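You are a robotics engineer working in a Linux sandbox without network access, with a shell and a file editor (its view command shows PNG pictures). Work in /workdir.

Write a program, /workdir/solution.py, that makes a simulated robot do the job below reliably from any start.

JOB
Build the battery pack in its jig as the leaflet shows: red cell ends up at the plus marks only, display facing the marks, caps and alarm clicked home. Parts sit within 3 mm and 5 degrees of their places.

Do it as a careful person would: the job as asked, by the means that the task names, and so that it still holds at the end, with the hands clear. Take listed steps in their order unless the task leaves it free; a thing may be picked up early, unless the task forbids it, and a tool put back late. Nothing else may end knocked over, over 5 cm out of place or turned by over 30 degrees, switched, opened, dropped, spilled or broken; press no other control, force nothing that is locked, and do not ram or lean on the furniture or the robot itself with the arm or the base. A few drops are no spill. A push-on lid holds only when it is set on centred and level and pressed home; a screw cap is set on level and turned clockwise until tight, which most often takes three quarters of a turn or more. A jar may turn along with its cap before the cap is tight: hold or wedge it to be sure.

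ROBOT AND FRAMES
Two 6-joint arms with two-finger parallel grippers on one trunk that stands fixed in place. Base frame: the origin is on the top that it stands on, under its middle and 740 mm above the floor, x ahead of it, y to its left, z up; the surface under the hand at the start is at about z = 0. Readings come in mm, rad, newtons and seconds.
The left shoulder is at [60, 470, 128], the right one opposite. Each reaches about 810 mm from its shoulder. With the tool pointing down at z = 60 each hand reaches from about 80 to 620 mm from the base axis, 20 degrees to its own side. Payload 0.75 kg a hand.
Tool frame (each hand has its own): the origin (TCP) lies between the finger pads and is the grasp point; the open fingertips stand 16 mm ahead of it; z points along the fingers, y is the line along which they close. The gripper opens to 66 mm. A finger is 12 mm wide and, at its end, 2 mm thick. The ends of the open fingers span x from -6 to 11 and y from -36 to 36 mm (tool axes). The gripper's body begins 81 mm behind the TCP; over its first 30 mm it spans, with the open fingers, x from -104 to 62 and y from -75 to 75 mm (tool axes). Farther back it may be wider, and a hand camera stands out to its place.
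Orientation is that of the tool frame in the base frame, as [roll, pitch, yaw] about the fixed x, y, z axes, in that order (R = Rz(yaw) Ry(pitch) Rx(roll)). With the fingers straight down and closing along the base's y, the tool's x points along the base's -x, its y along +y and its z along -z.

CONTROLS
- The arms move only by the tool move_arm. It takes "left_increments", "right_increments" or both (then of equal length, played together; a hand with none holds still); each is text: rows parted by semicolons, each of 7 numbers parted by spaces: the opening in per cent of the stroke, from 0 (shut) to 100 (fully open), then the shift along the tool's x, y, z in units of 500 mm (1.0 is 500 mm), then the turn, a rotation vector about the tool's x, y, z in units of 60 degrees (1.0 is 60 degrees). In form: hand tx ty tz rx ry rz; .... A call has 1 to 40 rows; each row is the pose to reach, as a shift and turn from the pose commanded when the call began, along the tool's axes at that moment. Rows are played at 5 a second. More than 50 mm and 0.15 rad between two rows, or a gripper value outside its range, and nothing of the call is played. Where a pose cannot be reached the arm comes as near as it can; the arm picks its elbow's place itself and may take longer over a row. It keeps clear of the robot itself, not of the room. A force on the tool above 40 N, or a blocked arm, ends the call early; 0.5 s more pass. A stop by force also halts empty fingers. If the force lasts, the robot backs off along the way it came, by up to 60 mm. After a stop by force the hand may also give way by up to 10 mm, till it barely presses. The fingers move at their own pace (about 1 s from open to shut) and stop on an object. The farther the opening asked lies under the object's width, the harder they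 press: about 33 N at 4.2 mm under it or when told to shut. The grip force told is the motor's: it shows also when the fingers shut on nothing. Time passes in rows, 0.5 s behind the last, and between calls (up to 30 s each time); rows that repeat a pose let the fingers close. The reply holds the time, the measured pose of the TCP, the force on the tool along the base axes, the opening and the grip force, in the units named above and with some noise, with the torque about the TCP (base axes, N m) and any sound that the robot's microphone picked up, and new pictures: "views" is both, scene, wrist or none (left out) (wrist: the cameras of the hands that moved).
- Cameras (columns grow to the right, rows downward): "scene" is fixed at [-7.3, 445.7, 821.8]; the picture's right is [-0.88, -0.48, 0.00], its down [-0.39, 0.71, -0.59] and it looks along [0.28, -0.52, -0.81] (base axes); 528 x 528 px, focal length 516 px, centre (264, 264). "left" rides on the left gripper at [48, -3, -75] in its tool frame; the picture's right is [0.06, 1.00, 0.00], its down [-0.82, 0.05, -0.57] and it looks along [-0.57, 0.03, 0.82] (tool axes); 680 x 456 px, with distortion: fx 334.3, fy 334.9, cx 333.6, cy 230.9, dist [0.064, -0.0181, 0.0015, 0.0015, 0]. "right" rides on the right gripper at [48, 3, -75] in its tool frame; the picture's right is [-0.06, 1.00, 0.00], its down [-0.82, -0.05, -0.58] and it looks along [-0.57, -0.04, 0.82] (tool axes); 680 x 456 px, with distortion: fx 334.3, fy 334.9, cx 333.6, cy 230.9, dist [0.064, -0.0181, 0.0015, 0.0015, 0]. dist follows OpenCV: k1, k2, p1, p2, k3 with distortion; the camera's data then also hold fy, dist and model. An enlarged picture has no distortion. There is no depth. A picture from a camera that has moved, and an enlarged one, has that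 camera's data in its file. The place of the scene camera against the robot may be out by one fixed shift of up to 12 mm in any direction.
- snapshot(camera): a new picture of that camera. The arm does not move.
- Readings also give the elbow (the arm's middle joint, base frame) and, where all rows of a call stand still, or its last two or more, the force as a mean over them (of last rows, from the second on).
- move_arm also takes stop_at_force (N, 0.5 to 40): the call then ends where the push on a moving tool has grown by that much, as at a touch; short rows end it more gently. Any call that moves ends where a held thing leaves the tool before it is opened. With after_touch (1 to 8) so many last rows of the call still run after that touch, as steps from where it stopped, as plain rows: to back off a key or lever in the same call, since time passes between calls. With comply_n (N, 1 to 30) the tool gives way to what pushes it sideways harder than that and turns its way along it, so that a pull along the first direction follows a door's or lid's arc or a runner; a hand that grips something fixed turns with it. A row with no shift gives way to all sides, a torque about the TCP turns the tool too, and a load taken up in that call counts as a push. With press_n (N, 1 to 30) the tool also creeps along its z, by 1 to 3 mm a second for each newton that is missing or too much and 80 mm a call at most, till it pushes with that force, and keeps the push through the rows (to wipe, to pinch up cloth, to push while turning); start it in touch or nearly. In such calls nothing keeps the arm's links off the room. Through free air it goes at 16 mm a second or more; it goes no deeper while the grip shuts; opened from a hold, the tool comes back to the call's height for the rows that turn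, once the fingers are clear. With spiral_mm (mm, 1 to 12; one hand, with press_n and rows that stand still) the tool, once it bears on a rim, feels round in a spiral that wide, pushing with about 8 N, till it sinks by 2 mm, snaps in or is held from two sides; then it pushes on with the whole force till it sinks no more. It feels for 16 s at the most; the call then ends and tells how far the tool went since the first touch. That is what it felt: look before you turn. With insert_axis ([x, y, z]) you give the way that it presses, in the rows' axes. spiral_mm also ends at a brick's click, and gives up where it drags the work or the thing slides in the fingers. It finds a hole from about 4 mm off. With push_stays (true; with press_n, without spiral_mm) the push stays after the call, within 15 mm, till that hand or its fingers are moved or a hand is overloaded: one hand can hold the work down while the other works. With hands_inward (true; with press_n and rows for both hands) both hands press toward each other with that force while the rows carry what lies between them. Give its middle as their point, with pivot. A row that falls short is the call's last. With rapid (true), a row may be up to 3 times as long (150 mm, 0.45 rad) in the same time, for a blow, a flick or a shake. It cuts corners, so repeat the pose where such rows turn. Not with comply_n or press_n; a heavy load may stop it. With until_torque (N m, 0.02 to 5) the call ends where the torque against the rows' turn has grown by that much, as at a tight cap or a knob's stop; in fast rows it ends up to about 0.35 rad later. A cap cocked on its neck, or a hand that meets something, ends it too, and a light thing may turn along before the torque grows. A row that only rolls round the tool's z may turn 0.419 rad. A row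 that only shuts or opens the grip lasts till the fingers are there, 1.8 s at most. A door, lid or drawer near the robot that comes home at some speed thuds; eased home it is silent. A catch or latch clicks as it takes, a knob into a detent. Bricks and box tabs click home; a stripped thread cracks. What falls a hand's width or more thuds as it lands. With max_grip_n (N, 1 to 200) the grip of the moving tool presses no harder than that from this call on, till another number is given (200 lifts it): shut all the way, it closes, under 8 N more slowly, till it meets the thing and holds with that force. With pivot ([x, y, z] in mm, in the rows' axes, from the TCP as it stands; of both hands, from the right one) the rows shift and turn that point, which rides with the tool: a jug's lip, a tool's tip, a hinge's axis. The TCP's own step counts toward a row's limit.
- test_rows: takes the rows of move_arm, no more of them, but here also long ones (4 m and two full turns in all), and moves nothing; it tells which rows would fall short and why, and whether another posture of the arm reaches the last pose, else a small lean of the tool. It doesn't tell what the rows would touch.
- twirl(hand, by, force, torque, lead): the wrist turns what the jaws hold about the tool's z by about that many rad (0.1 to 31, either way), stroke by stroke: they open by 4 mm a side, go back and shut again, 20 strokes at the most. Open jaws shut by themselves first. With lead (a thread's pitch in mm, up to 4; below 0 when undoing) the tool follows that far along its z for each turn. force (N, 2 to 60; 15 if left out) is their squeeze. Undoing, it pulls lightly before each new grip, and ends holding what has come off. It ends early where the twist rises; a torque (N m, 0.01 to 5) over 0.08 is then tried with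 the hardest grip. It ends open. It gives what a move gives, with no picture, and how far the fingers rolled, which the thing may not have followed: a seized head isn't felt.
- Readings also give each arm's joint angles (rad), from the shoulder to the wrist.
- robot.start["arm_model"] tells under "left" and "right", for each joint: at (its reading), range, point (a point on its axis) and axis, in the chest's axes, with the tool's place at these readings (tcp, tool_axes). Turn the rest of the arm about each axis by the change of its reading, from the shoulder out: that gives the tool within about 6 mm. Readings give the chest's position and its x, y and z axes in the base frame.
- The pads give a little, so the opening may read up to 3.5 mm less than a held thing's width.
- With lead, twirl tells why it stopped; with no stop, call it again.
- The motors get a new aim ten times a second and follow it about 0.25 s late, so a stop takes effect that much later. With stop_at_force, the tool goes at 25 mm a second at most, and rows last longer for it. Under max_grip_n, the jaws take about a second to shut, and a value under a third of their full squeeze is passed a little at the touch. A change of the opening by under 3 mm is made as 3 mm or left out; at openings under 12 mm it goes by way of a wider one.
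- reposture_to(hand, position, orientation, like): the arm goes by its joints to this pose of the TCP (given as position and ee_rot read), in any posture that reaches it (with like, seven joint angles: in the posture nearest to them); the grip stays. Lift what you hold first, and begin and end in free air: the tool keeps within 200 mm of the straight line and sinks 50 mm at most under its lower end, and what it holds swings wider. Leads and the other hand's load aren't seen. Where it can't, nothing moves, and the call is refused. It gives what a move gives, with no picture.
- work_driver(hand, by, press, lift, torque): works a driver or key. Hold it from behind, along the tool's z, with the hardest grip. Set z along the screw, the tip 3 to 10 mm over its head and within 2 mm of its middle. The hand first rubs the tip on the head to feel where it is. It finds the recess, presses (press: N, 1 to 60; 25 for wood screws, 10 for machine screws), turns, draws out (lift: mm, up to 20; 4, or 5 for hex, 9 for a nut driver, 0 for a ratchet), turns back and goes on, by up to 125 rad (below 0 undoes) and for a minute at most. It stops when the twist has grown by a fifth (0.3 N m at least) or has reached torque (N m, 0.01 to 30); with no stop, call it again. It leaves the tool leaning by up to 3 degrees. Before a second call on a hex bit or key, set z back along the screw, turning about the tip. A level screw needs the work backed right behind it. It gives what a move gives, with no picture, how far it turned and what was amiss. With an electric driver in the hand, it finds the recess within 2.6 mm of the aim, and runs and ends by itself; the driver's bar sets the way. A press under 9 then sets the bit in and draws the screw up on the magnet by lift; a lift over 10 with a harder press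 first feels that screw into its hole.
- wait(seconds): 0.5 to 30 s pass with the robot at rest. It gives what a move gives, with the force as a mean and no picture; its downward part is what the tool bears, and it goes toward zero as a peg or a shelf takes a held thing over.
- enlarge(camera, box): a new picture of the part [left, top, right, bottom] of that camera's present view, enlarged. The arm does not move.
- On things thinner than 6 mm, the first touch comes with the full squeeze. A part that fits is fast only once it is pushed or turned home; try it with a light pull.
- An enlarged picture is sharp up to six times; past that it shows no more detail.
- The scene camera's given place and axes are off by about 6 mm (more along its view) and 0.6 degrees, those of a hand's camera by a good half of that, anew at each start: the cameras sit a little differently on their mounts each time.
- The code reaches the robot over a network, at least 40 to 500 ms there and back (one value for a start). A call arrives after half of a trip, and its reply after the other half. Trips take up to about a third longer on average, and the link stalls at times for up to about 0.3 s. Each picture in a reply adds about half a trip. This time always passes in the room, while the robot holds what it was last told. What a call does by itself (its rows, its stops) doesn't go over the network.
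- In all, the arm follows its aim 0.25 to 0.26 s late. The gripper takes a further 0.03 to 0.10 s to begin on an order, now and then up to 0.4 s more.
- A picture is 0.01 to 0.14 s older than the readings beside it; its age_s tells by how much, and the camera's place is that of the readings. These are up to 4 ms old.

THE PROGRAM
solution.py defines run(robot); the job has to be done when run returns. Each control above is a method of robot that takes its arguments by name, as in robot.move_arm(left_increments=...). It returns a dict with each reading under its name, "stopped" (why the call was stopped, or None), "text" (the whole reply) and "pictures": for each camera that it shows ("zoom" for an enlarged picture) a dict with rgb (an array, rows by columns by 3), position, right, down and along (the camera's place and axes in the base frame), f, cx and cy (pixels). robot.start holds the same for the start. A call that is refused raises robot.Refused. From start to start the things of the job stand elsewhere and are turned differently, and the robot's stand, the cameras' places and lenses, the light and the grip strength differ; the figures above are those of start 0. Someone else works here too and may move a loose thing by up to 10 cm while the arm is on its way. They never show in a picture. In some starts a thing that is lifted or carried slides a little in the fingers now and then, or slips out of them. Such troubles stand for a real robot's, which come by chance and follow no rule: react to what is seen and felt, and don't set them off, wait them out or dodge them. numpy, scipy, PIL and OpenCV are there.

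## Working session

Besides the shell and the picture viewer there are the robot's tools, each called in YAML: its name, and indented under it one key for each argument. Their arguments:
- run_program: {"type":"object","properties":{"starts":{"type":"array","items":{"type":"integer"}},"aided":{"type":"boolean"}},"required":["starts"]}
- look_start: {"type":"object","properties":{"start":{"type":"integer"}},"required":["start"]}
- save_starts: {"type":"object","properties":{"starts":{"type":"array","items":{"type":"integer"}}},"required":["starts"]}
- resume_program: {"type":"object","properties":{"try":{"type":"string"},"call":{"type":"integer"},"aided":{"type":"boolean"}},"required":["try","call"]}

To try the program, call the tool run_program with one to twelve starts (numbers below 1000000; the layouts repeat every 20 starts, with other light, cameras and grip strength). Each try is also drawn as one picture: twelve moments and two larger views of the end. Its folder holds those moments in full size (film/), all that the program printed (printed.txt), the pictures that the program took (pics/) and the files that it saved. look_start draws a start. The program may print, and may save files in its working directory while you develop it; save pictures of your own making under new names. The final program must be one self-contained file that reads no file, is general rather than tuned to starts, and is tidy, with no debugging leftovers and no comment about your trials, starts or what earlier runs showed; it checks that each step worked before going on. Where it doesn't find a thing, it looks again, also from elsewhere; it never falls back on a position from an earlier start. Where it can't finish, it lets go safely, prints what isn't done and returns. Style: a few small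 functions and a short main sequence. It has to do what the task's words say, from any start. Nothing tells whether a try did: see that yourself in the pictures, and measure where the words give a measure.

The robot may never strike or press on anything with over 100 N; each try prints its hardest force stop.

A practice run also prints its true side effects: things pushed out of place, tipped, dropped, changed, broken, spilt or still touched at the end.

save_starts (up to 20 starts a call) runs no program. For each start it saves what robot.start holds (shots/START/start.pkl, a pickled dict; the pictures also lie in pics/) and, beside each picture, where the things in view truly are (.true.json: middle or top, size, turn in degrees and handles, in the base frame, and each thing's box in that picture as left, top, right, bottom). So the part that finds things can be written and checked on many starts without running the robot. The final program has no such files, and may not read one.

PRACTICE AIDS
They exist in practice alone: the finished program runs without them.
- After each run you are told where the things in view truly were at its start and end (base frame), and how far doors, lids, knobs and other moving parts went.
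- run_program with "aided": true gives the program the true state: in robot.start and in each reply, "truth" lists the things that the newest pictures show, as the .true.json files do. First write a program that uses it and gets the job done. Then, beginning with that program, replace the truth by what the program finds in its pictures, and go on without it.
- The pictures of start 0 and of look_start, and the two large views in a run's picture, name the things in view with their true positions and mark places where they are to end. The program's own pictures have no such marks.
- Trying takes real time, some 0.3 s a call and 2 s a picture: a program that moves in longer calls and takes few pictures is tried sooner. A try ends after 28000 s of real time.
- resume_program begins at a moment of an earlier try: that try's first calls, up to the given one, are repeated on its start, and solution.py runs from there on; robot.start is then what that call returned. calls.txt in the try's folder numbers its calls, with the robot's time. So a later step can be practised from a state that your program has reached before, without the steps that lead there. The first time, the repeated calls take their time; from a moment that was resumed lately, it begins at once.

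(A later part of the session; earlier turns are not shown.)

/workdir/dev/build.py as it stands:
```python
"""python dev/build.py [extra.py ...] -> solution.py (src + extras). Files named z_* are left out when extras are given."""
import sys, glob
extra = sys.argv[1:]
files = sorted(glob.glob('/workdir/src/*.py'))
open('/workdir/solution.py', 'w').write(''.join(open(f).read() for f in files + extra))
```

```bash
cd /workdir && sed -n 800,1160p solution.py
```

```text
def relief(bodies):
    top = np.zeros(GRID.shape[:2], np.float32)
    for shape, at in bodies:
        i, j = spot(apply(at, shape.corners))
        patch = np.s_[i.min():i.max() + 1, j.min():j.max() + 1]
        eye = at[:3, 3] + 1e6 * Z
        far = shape.cast(apply(inv(at), eye), unit(GRID[patch].reshape(-1, 3) - eye) @ at[:3, :3])[0]
        top[patch] = np.maximum(top[patch], eye[2] - far.reshape(top[patch].shape))
    return top


class Bench:
    """All that is known: both arms, the board, the loose parts, and where other things stand."""

    def __init__(self, robot):
        self.robot, self.arms = robot, [Arm(robot, side) for side in SHOULDER]
        self.board, self.parts, self.clutter = None, [], relief([(STAND, np.eye(4))])
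        self.built = [(BOARD, np.eye(4))]  # the board and all that is built in, with their places on the board
        self.todo, self.mistaken = list(STEPS), []  # the steps left; the finds that a closer look did not bear out

    def tick_off(self, part):
        self.built.append((part.kind.shape, self.todo.pop(0)[1]))
        self.parts.remove(part)

    def fixed(self):
        return [(shape, self.board @ seat) for shape, seat in self.built]

    def loose(self, *but):
        return [(part.kind.shape, part.at) for part in self.parts if part not in but]

    def bodies(self, *but):
        return self.loose(*but) + self.fixed()

    def heights(self, *but):
        return np.maximum(self.clutter, relief(self.bodies(*but)))


def clearances(heights):
    """The heights as fingertips, fingers, palm and forearm have to keep them."""
    return np.array([widen(heights, side) + above for side, above in ((2, 0.7), (6, 4), (18, 8), (40, 25))])


def hand_cost(arm, tools, opening, clear):
    """How unwise each tool pose is, for the joints and for what the arm would come near."""
    points, grade = hand_points(opening)
    q = arm.joints(tools)
    cost = strain(q)
    good = cost < 60
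    points = apply(tools[good], points)
    under = spot(points)
    touch, near = ((clear[(grade + k, *under)] - points[..., 2]).max(1) for k in (0, 1))
    elbow, wrist = (chain(q[good])[1][:, 2:4] + arm.foot[:3, 3]).swapaxes(0, 1)
    forearm = np.linspace(elbow, wrist, 8, axis=1)
    touch = np.maximum(touch, (clear[3][spot(forearm)] + 20 - forearm[..., 2]).max(1))
    cost[good] += 15 * np.sqrt(np.maximum(touch, 0)) + 0.25 * np.clip(near, 0, 16)
    return np.where(good, cost, 1e3)


def parking(arm):
    return arm.foot @ turn(Z, -15 * np.sign(arm.foot[1, 3])) @ pose((260, 0, 110)) @ turn(Y, 180)


def park(bench, *arms):
    for arm in arms:
        if norm(arm.tool[:3, 3] - parking(arm)[:3, 3]) > 60:
            carry(bench, arm, parking(arm))


def travel(bench, arm, tool):
    """Parks the other arm and takes this one's tool to a pose, or as near above it as is safe."""
    park(bench, *(other for other in bench.arms if other is not arm))
    carry(bench, arm, tool)


def carry(bench, arm, tool):
    """Takes the tool towards a pose by its joints, keeping above whatever is in the way."""
    ends = np.array([arm.q, arm.joints(tool)])
    tools = arm.model(np.linspace(*ends, int(np.ptp(ends, axis=0).max() / 2.5) + 2))
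    points = hand_points(max(arm.width, arm.opening))[0]
    if arm.held:
        points = np.r_[points, apply(arm.held.place, arm.held.kind.skin[0])]
    points = apply(tools, points)
    rise = (np.maximum(widen(bench.heights(arm.held), 24), 72)[spot(points)] + 20 - points[..., 2]).max(1)
    rise = maximum_filter1d(np.clip(rise, 0, 150), 5)
    first, rise = rise[0], np.maximum(rise, gaussian_filter1d(rise, 2))
    path = arm.joints(pose(rise[:, None] * Z) @ tools)
    path[:, 1:3] = np.maximum(path[:, 1:3] + np.minimum(path[:, 1:2] - LEAN_BACK, 0), (LEAN_BACK, STRETCH))
    if first > 8:
        arm.plumb(pose(min(first, 45) * Z) @ arm.tool, within=4)
        arm.line(arm.model(path[0]), 15)
    arm.follow([*path[2:-1:2], path[-1]])


def vantage(bench, arm, point, distance, wish):
    """A tool pose near the wished turn from which the camera has a clear view of the point, and its cost."""
    yaw, lean, tip = np.meshgrid(np.arange(-180, 180, 15), np.arange(-45, 46, 15), np.arange(-30, 31, 15))
    turns = (wish @ turn(Z, yaw) @ turn(Y, lean) @ turn(X, tip)).reshape(-1, 4, 4)
    turns = turns[angle(turns[:, :3, 2], -Z) < 50]
    tools = pose(point) @ turns @ pose(-arm.mount[:3, 3] - distance * apply(turn(Y, -18), Z))
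    heights = bench.heights()
    sight = point + np.linspace(22, distance, 60)[:, None] * unit((tools @ arm.mount)[:, None, :3, 3] - point)
    cost = hand_cost(arm, tools, OPEN, clearances(np.maximum(heights, 45) + 15))
    cost += 20 * (widen(heights, 6)[spot(sight)] > sight[..., 2]).any(1)
    cost += (norm(unstep(inv(wish) @ turns)[:, 3:], axis=1) / 25) ** 2
    return tools[cost.argmin()], cost.min()


# ---------------------------------------------------------------- finding the board

# Where the left hand looks, from the board's middle, and how it is turned and leant. The right one mirrors it.
VIEWPOINTS = np.array([(-10, 90, 0, 0), (-50, 60, -70, -15), (-110, 90, -160, 0), (-160, 240, -90, 0),
                       (-150, 130, -20, 10), (-230, 240, 0, 0), (-50, 190, 70, 0), (-20, 150, 135, 0)])


def table_tones(view, z=0.0):
    """The picture laid onto the map, and where on the map it shows anything."""
    pixels = view.project(GRID + z * Z)
    return tones(sample(view.soft, pixels)), view.shows(pixels)


def find_board(view):
    """The board's pose in a picture, and the share of its edges that was found."""
    tone, shown = table_tones(view, BOARD_TOP)
    green = shown & (tone[..., 0] < -0.14) & (tone[..., 1] < -0.02)
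    evidence = np.float32(green - 0.5 * (shown & (tone[..., 0] > 0.05) & (tone[..., 1] < -0.12)))[::2, ::2]
    window = np.stack(np.mgrid[-80:81, -80:81, 0:1], -1)[:, :, 0] * 4.0
    found = []
    for yaw in range(0, 180, 3):
        inside = (np.abs(apply(turn(Z, -yaw), window)) <= BOARD.half[0] + Z).all(2)
        cover = cv2.filter2D(evidence, -1, np.float32(inside), borderType=cv2.BORDER_CONSTANT)
        found.append((cover.max(), yaw, GRID[::2, ::2].reshape(-1, 3)[cover.argmax()]))
    _, yaw, middle = max(found, key=lambda f: f[0])
    fits = []
    for flip in (0, 180):
        at = pose(middle) @ turn(Z, yaw + flip) @ pose(-BOARD.mid[0] * X)
        for sigma in ([15, 15, 6, 0.5, 0.5, 3], [4, 4, 4, 0.4, 0.4, 1]):
            at, share, _ = fit(BOARD, at, [view], sigma)
        fits.append((pose(at[:3, 3] * (1, 1, 0)) @ turn(Z, bearing(at[:3, 0])), share))
    return max(fits, key=lambda f: f[1])


def sight_board(bench, arm):
    """Takes a picture, and learns from the board and the pack in it where the arm truly is."""
    arm.local = np.eye(4)
    view, doubt = arm.look(), arm.doubt()
    best = None, 0.0, None
    for wide in (1.5, 3, 12):
        at = fit(bench.built, bench.board, [view], wide * doubt, bench.loose(), view.pose, edges=group_edges)[0]
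        found = fit(bench.built, at, [view], 6 * UNMODELLED, bench.loose(), view.pose, edges=group_edges)
        best = found if found[1] > best[1] + 0.03 else best
        if best[1] > 0.45:
            break
    at, share, info = best
    if share > 0.33:
        arm.learn(bench.board @ inv(at) @ view.pose, info)
        view.pose = arm.tool @ arm.mount
    return view


def survey(bench, vary):
    """Pictures of the whole bench from both hands. With vary, they are taken from somewhat other places."""
    views = []
    for arm in bench.arms:
        side, taken, arm.opening = np.sign(arm.foot[1, 3]), [], OPEN
        for x, y, yaw, lean in VIEWPOINTS + vary * RNG.uniform(-25, 25, VIEWPOINTS.shape) * (1, 1, 1, 0):
            point = apply(bench.board, BOARD.mid[0]) + (x, side * y, 0)
            travel(bench, arm, vantage(bench, arm, point, 330, turn(Z, side * yaw) @ turn(Y, 180 + lean))[0])
            taken.append((sight_board(bench, arm), arm.q))
        arm.local = np.eye(4)
        for view, q in taken:
            view.pose = arm.model(q) @ arm.mount
            views.append(view)
    return views


def find_clutter(bench, views):
    """Heights to keep off: the robot's stand, and wherever the views show something wide instead of bare table."""
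    board = widen(np.uint8(relief([(BOARD, bench.board)]) > 0), 10)
    bare, seen = 0, 0
    for view in views:
        tone, shown = table_tones(view)
        wood = shown & (widen(board, 90) > board) & (norm(tone[..., :2] - TONES[HUE["wood"], :2], axis=2) < 0.15)
        if wood.sum() > 500:
            red, blue, bright = np.moveaxis(tone - np.median(tone[wood], axis=0), 2, 0)
            off = np.abs(red - blue) + 0.5 * np.abs(red + blue) + 0.4 * np.maximum(-bright - 0.05, 0)
            bare, seen = bare + (shown & (off < 0.1)), seen + shown
    other = cv2.medianBlur(np.uint8((bare < 0.3 * seen) > board), 7)
    other = cv2.morphologyEx(other, cv2.MORPH_OPEN, widen(np.pad(np.uint8([[1]]), 11), 22))
    depth = 2 * cv2.distanceTransform(widen(other, 4), cv2.DIST_L2, 3)
    return np.maximum(np.minimum(12 * depth, np.clip(1.6 * depth, 90, 150)), relief([(STAND, np.eye(4))]))


# ---------------------------------------------------------------- recognising the parts

def likelihoods(rgb):
    """How likely these colours are under each paint: plain, in glare, or black in the table's or the mat's light."""
    tone, like = tones(rgb)[..., None, :], 0
    shaded = [(0.15 * (COLOURS.max(1) < 60), COLOURS * light) for light in ((0.6, 0.48, 0.35), (0.38, 0.5, 0.42))]
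    for share, colours in [(1, COLOURS), (0.5, 1.15 * COLOURS + 40)] + shaded:
        typical = tones(np.minimum(colours, 255))
        strength, out, off = norm(typical[:, :2], axis=1), unit(typical[:, :2] + 1e-4), tone - typical
        across = out[:, ::-1] * (1, -1)
        miss = np.stack([(off[..., :2] * out).sum(-1), (off[..., :2] * across).sum(-1), off[..., 2]], -1)
        spread = np.c_[0.04 + 0.2 * strength, 0.04 + 0.07 * strength, 0.17 + 0 * strength]
        spread[[HUE["wood"], HUE["mat"]], :2] = 0.055, 0.04
        like = like + share * np.float32((1 + ((miss / spread) ** 2).sum(-1) / 6) ** -4 / spread.prod(1))
    return like


class Evidence:
    """For every second pixel of a view, how much it speaks for each paint rather than for the bare bench."""

    def __init__(self, bench, view, *sought):
        self.view, rgb = view, view.soft[::2, ::2]
        self.pixels = np.dstack(np.meshgrid(*map(np.arange, rgb.shape[1::-1]))) * 2
        ground = view.on_level(self.pixels, BOARD_TOP)
        inside = (BOARD.half[0] - np.abs(apply(inv(bench.board), ground) - BOARD.mid[0]))[..., :2].min(2)
        weight = view.open[::2, ::2] * (inside > -230) * np.where(bench.clutter[spot(ground)] > 0, 0.2, 1)
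        paint = trace(bench.bodies(), view.eye, view.rays(self.pixels[weight == 1][::13]))[1]
        gain = ((rgb[weight == 1][::13] + 1) / COLOURS[paint])[np.isin(paint, (HUE["mat"], HUE["wood"]))]
        like = likelihoods(rgb / (np.median(gain, axis=0) if len(gain) > 40 else 1))
        bare = (like[..., HUE["wood"]] * (inside < 6) + like[..., HUE["mat"]] * (inside > -6))[..., None]
        self.votes = np.float32(weight[..., None] * (like - bare - 3) / (like + bare + 12))
        for shape, at in bench.bodies(*sought):
            self.explain(shape, at)

    def explain(self, shape, at):
        """Lets a known body account for the pixels that it covers."""
        for lo, hi, paint in zip(shape.lo, shape.hi, shape.paint):
            corners = apply(at, lattice(*zip(lo, hi)))
            if paint != HUE["mat"] and apply(inv(self.view.pose), corners)[:, 2].min() > 20:
                outline = cv2.convexHull(np.int32(np.rint(self.view.project(corners) / 2)))
                covered = widen(cv2.fillConvexPoly(np.zeros(self.votes.shape[:2], np.uint8), outline, 1), 2) > 0
                alike = norm(TONES[:, :2] - TONES[paint, :2], axis=1) < 0.25
                votes = self.votes[covered]
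                self.votes[covered] = np.maximum(votes, 0) * ~alike * (votes[:, paint, None] < 0.2)


def support(kind, poses, evidence, count=400):
    """The evidence for a part at each of these poses, and how much of it could have been seen."""
    points, normals, paints = (column[:count] for column in kind.skin)
    points, normals = apply(poses, points), normals @ poses[:, :3, :3].swapaxes(1, 2)
    total, seen = 0, 0
    for one in evidence:
        to_eye = one.view.eye - points[:, 0]
        facing = np.maximum(normals @ (350 * to_eye / (to_eye ** 2).sum(1, keepdims=True))[..., None], 0)[..., 0]
        index = np.clip(one.view.project(points) / 2 + 0.5, 0, one.pixels[-1, -1] / 2).astype(int)
        votes = one.votes[index[..., 1], index[..., 0], paints]
        total, seen = total + (facing * votes).mean(1), seen + (facing * np.abs(votes)).mean(1)
    return total, seen


def draw_poses(kind, evidence, floor, likely, count):
    """Resting poses that put some point of the part on some pixel of its main paint."""
    points, _, paints = kind.skin
    main = np.bincount(paints).argmax()
    poses = turn(Z, RNG.uniform(0, 360, count)) @ RNG.choice(kind.rests, count)
    point = apply(poses, RNG.choice(points[paints == main], count)[:, None])[:, 0]
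    for one, k in zip(evidence, np.array_split(np.arange(count), len(evidence))):
        weight = cv2.erode(np.maximum(one.votes[..., main], 0), np.ones((2, 2))) ** 4
        weight = (weight * likely[spot(one.view.on_level(one.pixels, 20))]).ravel() + 1e-9
        pixels = RNG.choice(one.pixels.reshape(-1, 2), len(k), p=weight / weight.sum())
        level = floor[spot(one.view.on_level(pixels, point[k, 2:]))][:, None] + RNG.exponential(3, (len(k), 1))
        poses[k, :3, 3] += one.view.on_level(pixels, point[k, 2:] + level) - point[k]
    return poses


def improve(kind, poses, evidence, floor, likely, keeps=(40, 40, 30, 30, 20, 20, 12, 12, 8, 8, 6, 6, 4, 4)):
    """Jiggles the most promising poses towards more evidence and a likely way to lie. Gives the best."""
    size = kind.shape.bounds[1] - kind.shape.bounds[0]
    sigma = np.r_[2 + size / 8, 200 / np.maximum(size[[1, 2, 1]], size[[2, 0, 0]]) + 3]
    score = support(kind, poses, evidence, 60)[0] * likely[spot(poses[:, :3, 3])]
    for keep, scale in zip(keeps, np.geomspace(1, 0.15, len(keeps))):
        jiggle = RNG.normal(size=(keep, 30, 6)) * sigma * scale * (RNG.random((keep, 30, 6)) < 0.5)
        jiggle[:, 0] = 0
        tries = poses[np.argsort(-score)[:keep], None] @ pose(kind.middle) @ step(jiggle) @ pose(-kind.middle)
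        tilt = angle(tries[..., None, 2, :3], kind.rests[:, 2, :3]).min(-1)
        points = apply(tries, kind.skin[0][:80])
        gap = (points[..., 2] - floor[spot(points)]).min(-1)
        scores = support(kind, tries.reshape(-1, 4, 4), evidence, int(60 / scale))[0].reshape(keep, -1)
        scores *= np.where(scores > 0, likely[spot(points.mean(-2))] / (1 + (tilt / 80) ** 2 + (gap / 20) ** 2), 1)
        poses, score = tries[np.arange(keep), scores.argmax(1)], scores.max(1)
    return poses[score.argmax()]


def recognise(bench, kind, evidence, near=None):
    """The best supported pose of one more part of this kind, anywhere or near a point; or None."""
    floor = cv2.erode(relief(bench.fixed()), np.ones((3, 3)))
    possible = np.where(cv2.erode(bench.clutter, np.ones((9, 9))) > 25, 0.2, 1.0)
    likely = possible * np.where(bench.clutter > 0, 0.6, 1.0)
    for part in bench.mistaken:
        likely = likely / (1 + (part.kind is kind) * around(part.middle, 40))
    if near is not None:
        likely = possible * around(near, 50)
    for _ in range(4):
        at = improve(kind, draw_poses(kind, evidence, floor, likely, 5000), evidence, floor, likely)
        total, seen = np.ravel(support(kind, at[None], evidence))
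        for one in evidence:
            one.explain(kind.shape, at)
        if total * possible[spot(apply(at, kind.middle))] > 0.3 * (seen + 0.05):
            return at


def take_stock(bench, views):
    """Finds the clutter and all the parts that are not yet built in."""
    bench.parts, bench.clutter = [], find_clutter(bench, views)
    evidence = [Evidence(bench, view) for view in views]
    for kind, _ in bench.todo:
        at = recognise(bench, kind, evidence)
        if at is not None:
            bench.parts.append(Part(kind, at))


def faces(view, shape, at):
    """For every third pixel of a view: its brightness, and whether it shows this body's outside or its hole."""
    pixels = np.dstack(np.meshgrid(*map(np.arange, view.open.shape[::-1])))[::3, ::3]
    far, paint = shape.cast(apply(inv(at), view.eye), view.rays(pixels.reshape(-1, 2)) @ at[:3, :3])
    body = (far < np.inf).reshape(pixels.shape[:2]) & (view.open[::3, ::3] > 0)
    hole = body & (paint == HUE["dark"]).reshape(body.shape)
    return tones(cv2.blur(view.soft, (4, 4))[::3, ::3])[..., 2], body & ~hole, hole


def stray_edges(view, shape, at):
    """The share of a body's plain faces on which the picture has edges."""
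    bright, plain, _ = faces(view, shape, at)
    plain, size = np.uint8(plain), int(0.4 * view.f / norm(at[:3, 3] - view.eye) + 0.5)
    for pixel in visible_edges(view, shape, at, ())[1]:
        cv2.circle(plain, np.int32(np.rint(pixel / 3)), size, 0, -1)
    slope = cv2.morphologyEx(bright, cv2.MORPH_GRADIENT, np.ones((2, 2)))
    return (slope[cv2.erode(plain, np.ones((3, 3))) > 0] > 0.06).sum() / (plain.sum() + 50)


def hollowness(view, shape, at):
    """From -1 to 1, how uneven the picture is where a body has its hole; 0 where that is out of sight."""
    bright, _, hole = faces(view, shape, at)
    if hole.sum() < 40:
        return 0.0
    plane = np.c_[np.argwhere(hole), np.ones(hole.sum())]
    rest = bright[hole] - plane @ np.linalg.lstsq(plane, bright[hole], rcond=None)[0]
    return np.clip(np.log2(rest.std() / 0.04 + 0.01), -1, 1)


def best_way_up(bench, part, views):
    """Tries all the ways a part could lie near its pose on close views. Gives the best, and its merit."""
    kind, others, evidence = part.kind, bench.bodies(part), [Evidence(bench, view, part) for view in views]

    def tried(way, count, strict):
        merit = 0
        for view, colours in zip(views[-count:], evidence[-count:]):
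            way, share, _ = fit(kind.shape, way, [view], [3, 3, 3, 5, 5, 8], others, pose(apply(way, kind.middle)))
            merit += share + support(kind, way[None], [colours])[0][0]
            if strict:
                merit += 0.2 * hollowness(view, kind.shape, way) - 2 * stray_edges(view, kind.shape, way)
        return way, merit / count - min(angle(way[2, :3], kind.rests[:, 2, :3]).min() / 200, 0.1)

    flat, ways = part.at[:3, np.abs(part.at[2, :3]).argmin()], [part.at]
    leans, yaws = turn(np.array([0 * X, X, -X, Y, -Y]), 28), turn(Z, bearing(flat) + np.arange(0, 360, 30))
    for lean, yaw, rest in product(leans, yaws, kind.rests):
        way = yaw @ lean @ pose(rot=rest[:3, :3])
        if norm(unstep(inv(way) @ np.array(ways)[:, None] @ kind.twins)[..., 3:], axis=-1).min() > 14:
            ways.append(pose(part.middle) @ way @ pose(-kind.middle))
```

```bash
cd /workdir && sed -n 1160,1530p solution.py
```

```text
            ways.append(pose(part.middle) @ way @ pose(-kind.middle))
    ways = [way for way, _ in sorted((tried(way, 1, False) for way in ways), key=lambda t: -t[1])]
    return max((tried(way, len(views), True) for way in [*ways[:5], *ways[0] @ kind.flips]), key=lambda t: t[1])


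# ---------------------------------------------------------------- planning grasps

ROOM = 12  # how much wider than a part the fingers open for it


@lru_cache
def grasps(kind):
    """Every way to hold a kind of part: the tool's pose on the part, the width pinched, and a cost."""
    found = []
    for point, axis, width, cost in kind.pinches:
        points, grade = hand_points(width + 4)
        for side, lean, (depth, shallow) in product(ENDS, range(-180, 180, 10), ((1.5, 4), (4, 0.5), (7, 0))):
            along = X if axis is Z else -Z
            square = pose(point, np.c_[np.cross(side * axis, along), side * axis, along])
            tool = square @ turn(Y, lean) @ pose((depth - TIP) * Z)
            if apply(inv(tool), kind.shape.corners)[:, 2].min() > -40:
                if (kind.shape.gaps(apply(tool, points[grade == 0])) > 0.5).all():
                    found.append((tool, width, cost + shallow))
    return [np.array(column) for column in zip(*found)]


def hold_cost(arm, tools, width, corners, clear, upright):
    """How unwise it is to hold a part with these tool poses: for the arm, for the camera's view, and for the lean."""
    below = apply(inv(tools @ arm.mount), corners.mean(-2, keepdims=True) - 35 * Z)[:, 0]
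    lifted = pose(np.maximum(115 - corners.min(-2), 45) * Z) @ tools
    return (hand_cost(arm, tools, width + ROOM, clear) + 0.5 * strain(arm.joints(lifted))
            + (15 * np.maximum(np.abs(below[:, 1] / below[:, 2]) - 0.5, 0)) ** 2
            + upright * (angle(tools[:, :3, 2], -Z) / 30) ** 2 + 30 * tools[:, 2, 1] ** 2)


def holds(bench, kind, at, clear, upright=1.0):
    """For each arm and grasp, the cost of holding a part at this pose, and the best twin of that pose."""
    on_part, widths, own = grasps(kind)
    tools = at @ kind.twins[:, None] @ on_part
    usable = (angle(tools[..., :3, 2], -Z) < 75) & (np.abs(tools[..., 2, 1]) < (0.2 if len(kind.twins) > 2 else 0.5))
    costs = np.full((2, *usable.shape), 1e3)
    for (k, arm), width in product(enumerate(bench.arms), set(widths)):
        some = usable & (widths == width)
        if some.any():
            costs[k, some] = hold_cost(arm, tools[some], width, apply(at, kind.shape.corners), clear, upright)
    return costs.min(1) + own / 2, at @ kind.twins[costs.argmin(1)]


def resting_places(kind, heights):
    """Poses in which a part could be put down for a new grasp, at the roomiest level spots."""
    level = np.uint8((widen(heights, 4) + widen(-heights, 4) < 0.5) & (heights < BOARD_TOP + 1))
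    low = np.uint8(heights < 25)
    room, air = (2 * cv2.distanceTransform(mask, cv2.DIST_L2, 3) for mask in (level, low))
    size = norm(kind.shape.bounds[1] - kind.shape.bounds[0]) / 2
    handy = (np.abs(GRID - (260, 0, 0)) < (150, 290, 1)).all(2)
    worth = (np.minimum(room, size + 30) + air / 3) * (room > size + 6) * handy
    for _ in range(4):
        best = np.unravel_index(worth.argmax(), worth.shape)
        if worth[best]:
            for rest in kind.rests[np.abs(kind.rests[:, 2, 1]) < 0.5]:
                spins = abs(rest[2, 2]) > 0.5 and len(kind.twins) > 2
                for yaw in range(0, 1 if spins else 360, 45):
                    yield pose(GRID[best] + heights[best] * Z) @ turn(Z, yaw) @ rest
        worth[around(GRID[best], 130)] = 0


class Move:
    """One pick and place: the arm, its grasp, the part's pose before and after, and whether that is its seat."""

    def __init__(self, bench, part, start, end, cost, final):
        arm, grasp = np.unravel_index((start[0] + end[0]).argmin(), start[0].shape)
        self.arm, self.part, self.cost, self.final = bench.arms[arm], part, cost, final
        self.on_part, self.width, _ = (column[grasp] for column in grasps(part.kind))
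        self.start, self.goal = start[1][arm, grasp], end[1][arm, grasp]


def plan(bench, part, goal, regrasp=8):
    """The first move of the cheapest way to the goal; regrasp is the price of putting the part down between."""
    kind, heights = part.kind, bench.heights(part)
    clear = clearances(heights)
    start, end = holds(bench, kind, part.at, clear), holds(bench, kind, goal, clear, 1 + kind.middle[2] / 10)
    move = Move(bench, part, start, end, (start[0] + end[0]).min(), True)
    if move.cost < regrasp + 8:
        return move
    stops = [holds(bench, kind, at, clear) for at in resting_places(kind, heights)]
    if stops:
        table = np.array([stop[0].ravel() for stop in stops])
        onward = (table + end[0].ravel()).min(1)
        onward = np.minimum(onward, [((table + row).min(1) + regrasp + onward).min() for row in table])
        costs = (table + start[0].ravel()).min(1) + regrasp + onward
        if costs.min() < move.cost:
            return Move(bench, part, start, stops[costs.argmin()], costs.min(), False)
    return move


# ---------------------------------------------------------------- picking and placing

def locate(bench, part, arm, sigma, centre=None):
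    """Corrects a part's pose by an enlarged picture, searching ever wider. Gives whether the picture bears it out."""
    kind, shape, out = part.kind, part.kind.shape, part.kind.shape.corners - part.kind.middle
    view = arm.zoom(apply(part.at, kind.middle + 1.15 * out + 4 * np.sign(out)))
    others, centre = bench.bodies(part), pose(part.middle) if centre is None else centre
    best = part.at, 0.0
    for wide in (1, 2, 4):
        at, share, _ = fit(shape, part.at, [view], wide * np.array(sigma), others, centre)
        best = max(best, (at, share - 0.025 * wide), key=lambda f: f[1])
        if best[1] > 0.6:
            break
    part.at, share, _ = fit(shape, best[0], [view], sigma, others, centre, False)
    flipped = kind.clicks and hollowness(view, shape, part.at @ kind.flips[0]) - hollowness(view, shape, part.at) > 0.4
    return share > 0.32 and not flipped


def inspect(bench, part):
    """Looks at a part from nearby and from several sides, to make sure where it is and how it lies."""
    kind, wide, close = part.kind, [], []
    arm = bench.arms[int(part.middle[1] < 0)]
    arm.opening, heading = OPEN, bearing(part.middle - arm.foot[:3, 3])
    for k in range(2 + kind.clicks):
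        reach = 170 + norm(kind.shape.bounds[1]) + 60 * (k == 0)
        options = [vantage(bench, arm, part.middle, reach, turn(Z, heading + flip) @ turn(Y, 160)) for flip in (0, 180)]
        travel(bench, arm, min(options, key=lambda option: option[1])[0])
        wide.append(sight_board(bench, arm))
        heading += 90
        if k == 1:
            at = recognise(bench, kind, [Evidence(bench, view, part) for view in wide], part.middle)
            if at is None:
                raise Trouble(f"the {kind.name} is not where it was")
            part.at = at
        if k and kind.clicks:
            close.append(arm.zoom(part.middle + (norm(kind.shape.bounds[1]) / 2 + 14) * np.r_[np.eye(3), -np.eye(3)]))
            part.at, merit = best_way_up(bench, part, close)
            if merit < 0.4:
                bench.mistaken.append(part)
                raise Trouble(f"the {kind.name} cannot be made out")
            if abs(part.at[2, 2]) < 0.7:
                axis, seen = bearing(part.at[:3, 2]), bearing(part.middle - wide[-1].eye)
                heading = axis - np.copysign(30, np.sin(np.radians(2 * (seen - axis))))


def wrong_way_up(bench, part, view):
    """Whether the colours in a view speak for a cell being turned end for end."""
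    if part.kind is not CELL:
        return False
    as_is, turned = support(CELL, np.array([part.at, part.at @ CELL.flips[0]]), [Evidence(bench, view, part)])[0]
    return turned > as_is


def pick(bench, move, slack):
    """Takes hold of a part, unless it turns out to lie more than slack mm from where the plan has it."""
    arm, part, name, corners = move.arm, move.part, move.part.kind.name, move.part.kind.shape.corners
    part.at, tool = move.start, move.start @ move.on_part
    above = max(apply(part.at, corners)[:, 2].max() - apply(tool, TIP * Z)[2], 8) + 18
    arm.opening = move.width + ROOM
    travel(bench, arm, pose(above * Z) @ tool)
    view = sight_board(bench, arm)
    if arm.tool[2, 3] > tool[2, 3] + above + 12:
        arm.plumb(pose(above * Z) @ tool, within=4)
        arm.play([arm.aim])
    if not locate(bench, part, arm, [2.5, 2.5, 1.5, 2, 2, 3]) or wrong_way_up(bench, part, view):
        raise Trouble(f"the {name} is not where it was")
    if np.abs(apply(part.at - move.start, corners)).max() > slack:
        return False
    if arm.plumb(part.at @ move.on_part) > 3:
        raise Trouble(f"the fingers cannot get at the {name}")
    if arm.force[2] > TOUCH:
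        arm.relax()
    arm.grip(0)
    if abs(arm.width - move.width + 1.5) > 3:
        arm.grip(move.width + ROOM)
        raise Trouble(f"the fingers missed the {name}")
    off = unstep(inv(arm.tool) @ part.at @ move.on_part)
    part.origin = part.at
    arm.held, part.arm, part.place = part, arm, step(off * (1, 0, 1, 0, 1, 0)) @ inv(move.on_part)
    return True


def in_hand(bench, arm):
    """Measures how the held part sits in the fingers. Gives whether it is still there."""
    return locate(bench, arm.held, arm, [1.5, 0.4, 1.5, 1, 3, 1], arm.tool @ pose(TIP * Z))


def hover(bench, arm, goal):
    """Brings the held part above a pose, and measures the arm and the part anew. Gives whether it is still held."""
    part = arm.held
    aside = part.place[1, :3] @ goal[:3, :3].T * 38 * (part.kind.shape.bounds[1, 1] > 50)
    travel(bench, arm, pose(aside + (part.kind.entry + 18) * Z) @ goal @ inv(part.place))
    sight_board(bench, arm)
    return in_hand(bench, arm)


def release(arm):
    """Opens the fingers and draws them up."""
    part = arm.held
    part.place, part.arm, arm.held = part.at, None, None
    arm.grip(arm.width + ROOM)
    arm.plumb(pose(35 * Z) @ arm.tool, within=4)
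    arm.play([arm.aim])


def put_down(bench, arm, goal):
    """Lowers the held part till it stands on the bench, and lets go."""
    part = arm.held
    hover(bench, arm, goal)
    arm.plumb(pose(-5 * Z) @ goal @ inv(part.place), apply(part.place, part.kind.middle), 5)
    arm.relax()
    release(arm)


def level(bench, arm, seat):
    """Whether a picture shows the held part still level with its seat."""
    part = arm.held
    return in_hand(bench, arm) and np.ptp(apply(part.at - seat, part.kind.shape.corners)[:, 2]) < 3


def sink(bench, arm, seat):
    """Lowers the held part into its seat, and pushes a push fit home. Gives whether it went in."""
    part, kind = arm.held, arm.held.kind

    def lower(height, force):
        point = apply(part.place, kind.middle - kind.middle[2] * seat[2, :3])
        return height + arm.plumb(pose(height * Z) @ seat @ inv(part.place), point, kind.entry - height, force)

    # The spacer would jam if it slid far down one pin while its other end stood on the other.
    if kind is SPACER and not (lower(kind.entry - 5, TOUCH) < kind.entry - 3 and level(bench, arm, seat)):
        return False
    sunk = lower(-3, 14) < max(kind.entry / 4, 3.5)
    if kind.clicks and sunk and not arm.clicked:
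        sunk = lower(-3, 24) > -2.5 and (arm.clicked or level(bench, arm, seat))
    return sunk or arm.clicked


def insert(bench, arm, goal):
    """Gets the held part into its seat, lifting it and aiming anew whenever it sticks on the way."""
    kind = arm.held.kind
    for offset in [0 * X, 0 * X, *(turn(Z, np.array([270, 90, 330, 150, 30, 210]))[:, :3, 0] * 2)]:
        if not hover(bench, arm, goal):
            raise Trouble(f"the {kind.name} has slipped")
        if sink(bench, arm, pose(offset) @ goal):
            return
        arm.relax()
    raise Trouble(f"the {kind.name} does not go in")


def press(bench, arm, part):
    """Pushes on top of a part with the shut fingertips. Gives whether it clicked home."""
    yaw, lean = np.meshgrid(np.arange(0, 360, 15), (180, 165, 195))
    tools = pose(part.middle + part.kind.middle) @ turn(Z, yaw.ravel()) @ turn(Y, lean.ravel()) @ pose(-TIP * Z)
    tool = tools[np.argmin(hand_cost(arm, tools, 0, clearances(bench.heights(part))) + 3 * (lean.ravel() != 180))]
    travel(bench, arm, pose(30 * Z) @ tool)
    sight_board(bench, arm)
    arm.grip(0)
    arm.plumb(pose(-4 * Z) @ tool, entry=6, firm=27)
    arm.relax()
    clicked = arm.clicked
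    arm.plumb(pose(35 * Z) @ arm.tool, within=4)
    return clicked


def sits(bench, arm, part):
    """Whether an enlarged picture shows the part where it should be."""
    middle = part.middle
    return locate(bench, part, arm, [1, 1, 1.5, 1, 1, 1]) and norm(part.middle - middle) < 4


def build_in(bench, move):
    """Puts the held part into its seat, lets go, and makes sure that it is home."""
    arm, part = move.arm, move.part
    insert(bench, arm, move.goal)
    arm.relax()
    if arm.clicked:
        bench.tick_off(part)
        return release(arm)
    release(arm)
    part.at = move.goal
    if not (press if part.kind.clicks else sits)(bench, arm, part):
        raise Trouble(f"the {part.kind.name} is not home")
    bench.tick_off(part)


# ---------------------------------------------------------------- the job

def look_around(bench):
    """Finds the board, and then all that is on the bench."""
    again, share = bench.board is not None, 0.0
    if not again:
        bench.board, share = find_board(View(bench.robot.start["pictures"]["scene"]))
    if share < 0.4:
        park(bench, *bench.arms)
        board, share = find_board(View(bench.robot.snapshot(camera="scene")["pictures"]["scene"]))
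        if share > 0.3 and norm(unstep(inv(bench.board) @ board) * np.repeat([1, 4], 3)) > 8:
            bench.board = board
    take_stock(bench, survey(bench, again))


def free_hands(bench):
    """Puts down whatever the hands still hold, at the handiest free spot, or else where it came from."""
    for arm in bench.arms:
        part = arm.held
        if part:
            arm.play([arm.aim] * 3)
            if arm.width < 5:
                part.place, part.arm, arm.held = part.at, None, None
                continue
            heights = bench.heights(part)
            spots = list(resting_places(part.kind, heights)) or [part.origin]
            places = np.concatenate([at @ part.kind.twins for at in spots])
            corners = apply(places, part.kind.shape.corners)
            costs = hold_cost(arm, places @ inv(part.place), arm.width, corners, clearances(heights), 1)
            put_down(bench, arm, places[np.argmin(costs + RNG.uniform(0, 2, len(costs)))])


def choose(bench, kind, goal):
    """The first move for the handiest loose part of a kind. One that lies on the pack goes first."""
    moves = [plan(bench, part, goal) for part in bench.parts if part.kind is kind]
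    if not moves:
        raise Trouble(f"no {kind.name} is to be seen")
    on_pack = [(np.abs(apply(inv(bench.board), move.part.middle)) < (20, 95, 200)).all() for move in moves]
    return moves[np.argmin([move.cost for move in moves] - 60 * np.array(on_pack))]


def install(bench, kind, seat, careful):
    """Builds in a part of a kind, by way of new grasps where it lies awkwardly."""
    known = []
    for slack in range(4, 32, 2):
        move = choose(bench, kind, bench.board @ seat)
        part = move.part
        if part not in known and (careful or kind.clicks or abs(part.at[2, 2]) < 0.7):
            inspect(bench, part)
            known.append(part)
            continue
        if move.cost > 200:
            break
        if not pick(bench, move, slack):
            continue
        if move.final:
            return build_in(bench, move)
        put_down(bench, move.arm, move.goal)
        careful, known = True, []
    raise Trouble(f"there is no way to bring the {kind.name} to its place")


def finish(bench, setbacks):
    """Frees and parks both hands, and tells what has been done."""
    for _ in range(3):
        try:
            free_hands(bench)
            park(bench, *bench.arms)
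            break
        except setbacks as trouble:
            print(f"The hands are not clear yet: {trouble}.")
    left = [kind.name for kind, _ in bench.todo]
    print(f"Not built in: {', '.join(left)}." if left else "The pack is built.")


def run(robot):
    bench, setbacks = Bench(robot), (Trouble, robot.Refused, ValueError)
    troubles, in_doubt = 0, True
    while bench.todo and troubles < 6:
        try:
            if in_doubt:
                free_hands(bench)
                look_around(bench)
            install(bench, *bench.todo[0], troubles > 0)
            in_doubt, troubles = False, 0
        except setbacks as trouble:
            print(f"Trying again: {trouble}.")
            in_doubt, troubles = True, troubles + 1
    finish(bench, setbacks)
```

```bash
cd /workdir && cp solution.py /tmp/final_candidate.py && cat dev/dbg.py && python dev/build.py dev/dbg.py && grep -c DEBUG solution.py
```

```text
import pickle, time
np.set_printoptions(precision=2, suppress=True, linewidth=170)
def DEBUG(*a):
    if globals().get('OFFLINE'): return print(*a)
    with open('debug.txt', 'a') as f: print(*a, file=f)
def pack(v):
    return dict(png=cv2.imencode('.png', np.dstack([v.rgb, v.open]))[1], f=v.f, centre=v.centre, pose=v.pose)
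def unpack(d):
    im = cv2.imdecode(d['png'], cv2.IMREAD_UNCHANGED)
    v = View(dict(rgb=np.ascontiguousarray(im[..., :3]), f=d['f'], cx=d['centre'][0] + .5, cy=d['centre'][1] + .5), d['pose']); v.open = np.ascontiguousarray(im[..., 3])
    return v
class Spy:
    def __init__(s, robot): s.robot, s.start, s.Refused, s.truth = robot, robot.start, robot.Refused, {}; s.keep(robot.start)
    def keep(s, r):
        for t in r.get('truth') or []: s.truth[(t['name'], tuple(t['centre']))] = t
        if r.get('truth'): s.last = r['truth']
        return r
    def __getattr__(s, k): return lambda **kw: s.keep(getattr(s.robot, k)(**kw))

import re
def HEARD(r):
    m = re.findall(r'[^\n]*(?:click|sound|thud|heard)[^\n]*', r['text'], re.I)
    return ' | '.join(m)[:200]
SHOWN = [0]
def SHOW(views, bodies, others, **more):
    if globals().get('OFFLINE'): return
    view = views[-1]
    im = view.rgb[:, :, ::-1].copy(); im[view.open == 0] //= 2
    for s, at in bodies:
        for p in visible_edges(view, s, at, others)[1]:
            cv2.circle(im, tuple(np.int32(np.rint(p * 16))), 14, (255, 0, 255), -1, cv2.LINE_AA, 4)
    SHOWN[0] += 1; cv2.putText(im, str(SHOWN[0]), (5, 25), 0, 0.8, (255, 255, 255), 2)
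    cv2.imwrite('show%03d.jpg' % SHOWN[0], im); DEBUG('  [show %d]' % SHOWN[0])
    pickle.dump(dict(view=pack(view), views=[pack(v) for v in views[:-1]], truth=getattr(SPY[0], 'last', None), **more, bodies=[(s.solids, at) for s, at in bodies], others=[(s.solids, at) for s, at in others]), open('show%03d.pkl' % SHOWN[0], 'wb'))
CALLS, SPY = [], []
def TRACE(arm):
    r = arm.reply
    CALLS.append((arm.side, r['t'], arm.aim.copy(), arm.q.copy(), arm.force, r[arm.side + '_moment'], arm.width, arm.sag.copy()))
    extra = [l for l in r['text'].split('\n') if l.strip() and not l.startswith(('left_', 'right_', 'chest', 't:', 'left joints', 'right joints'))]
    extra = [l for l in extra if '.png' not in l and 'so far' not in l]
    if extra or r['stopped']: DEBUG('  TEXT', r['t'], r['stopped'], extra)
def STEP(arm, miss, spin, barred):
    DEBUG('    step', miss, spin, arm.force, 'B' * int(barred))
if 'run' in globals() and not globals().get('OFFLINE'):
    real_run = run
    def run(robot):
        t0 = time.time()
        SPY.append(Spy(robot))
        try: real_run(SPY[0])
        finally:
            pickle.dump(CALLS, open('calls.pkl', 'wb')); DEBUG('END real %.0f cpu %.0f' % (time.time() - t0, time.process_time()))
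29
```

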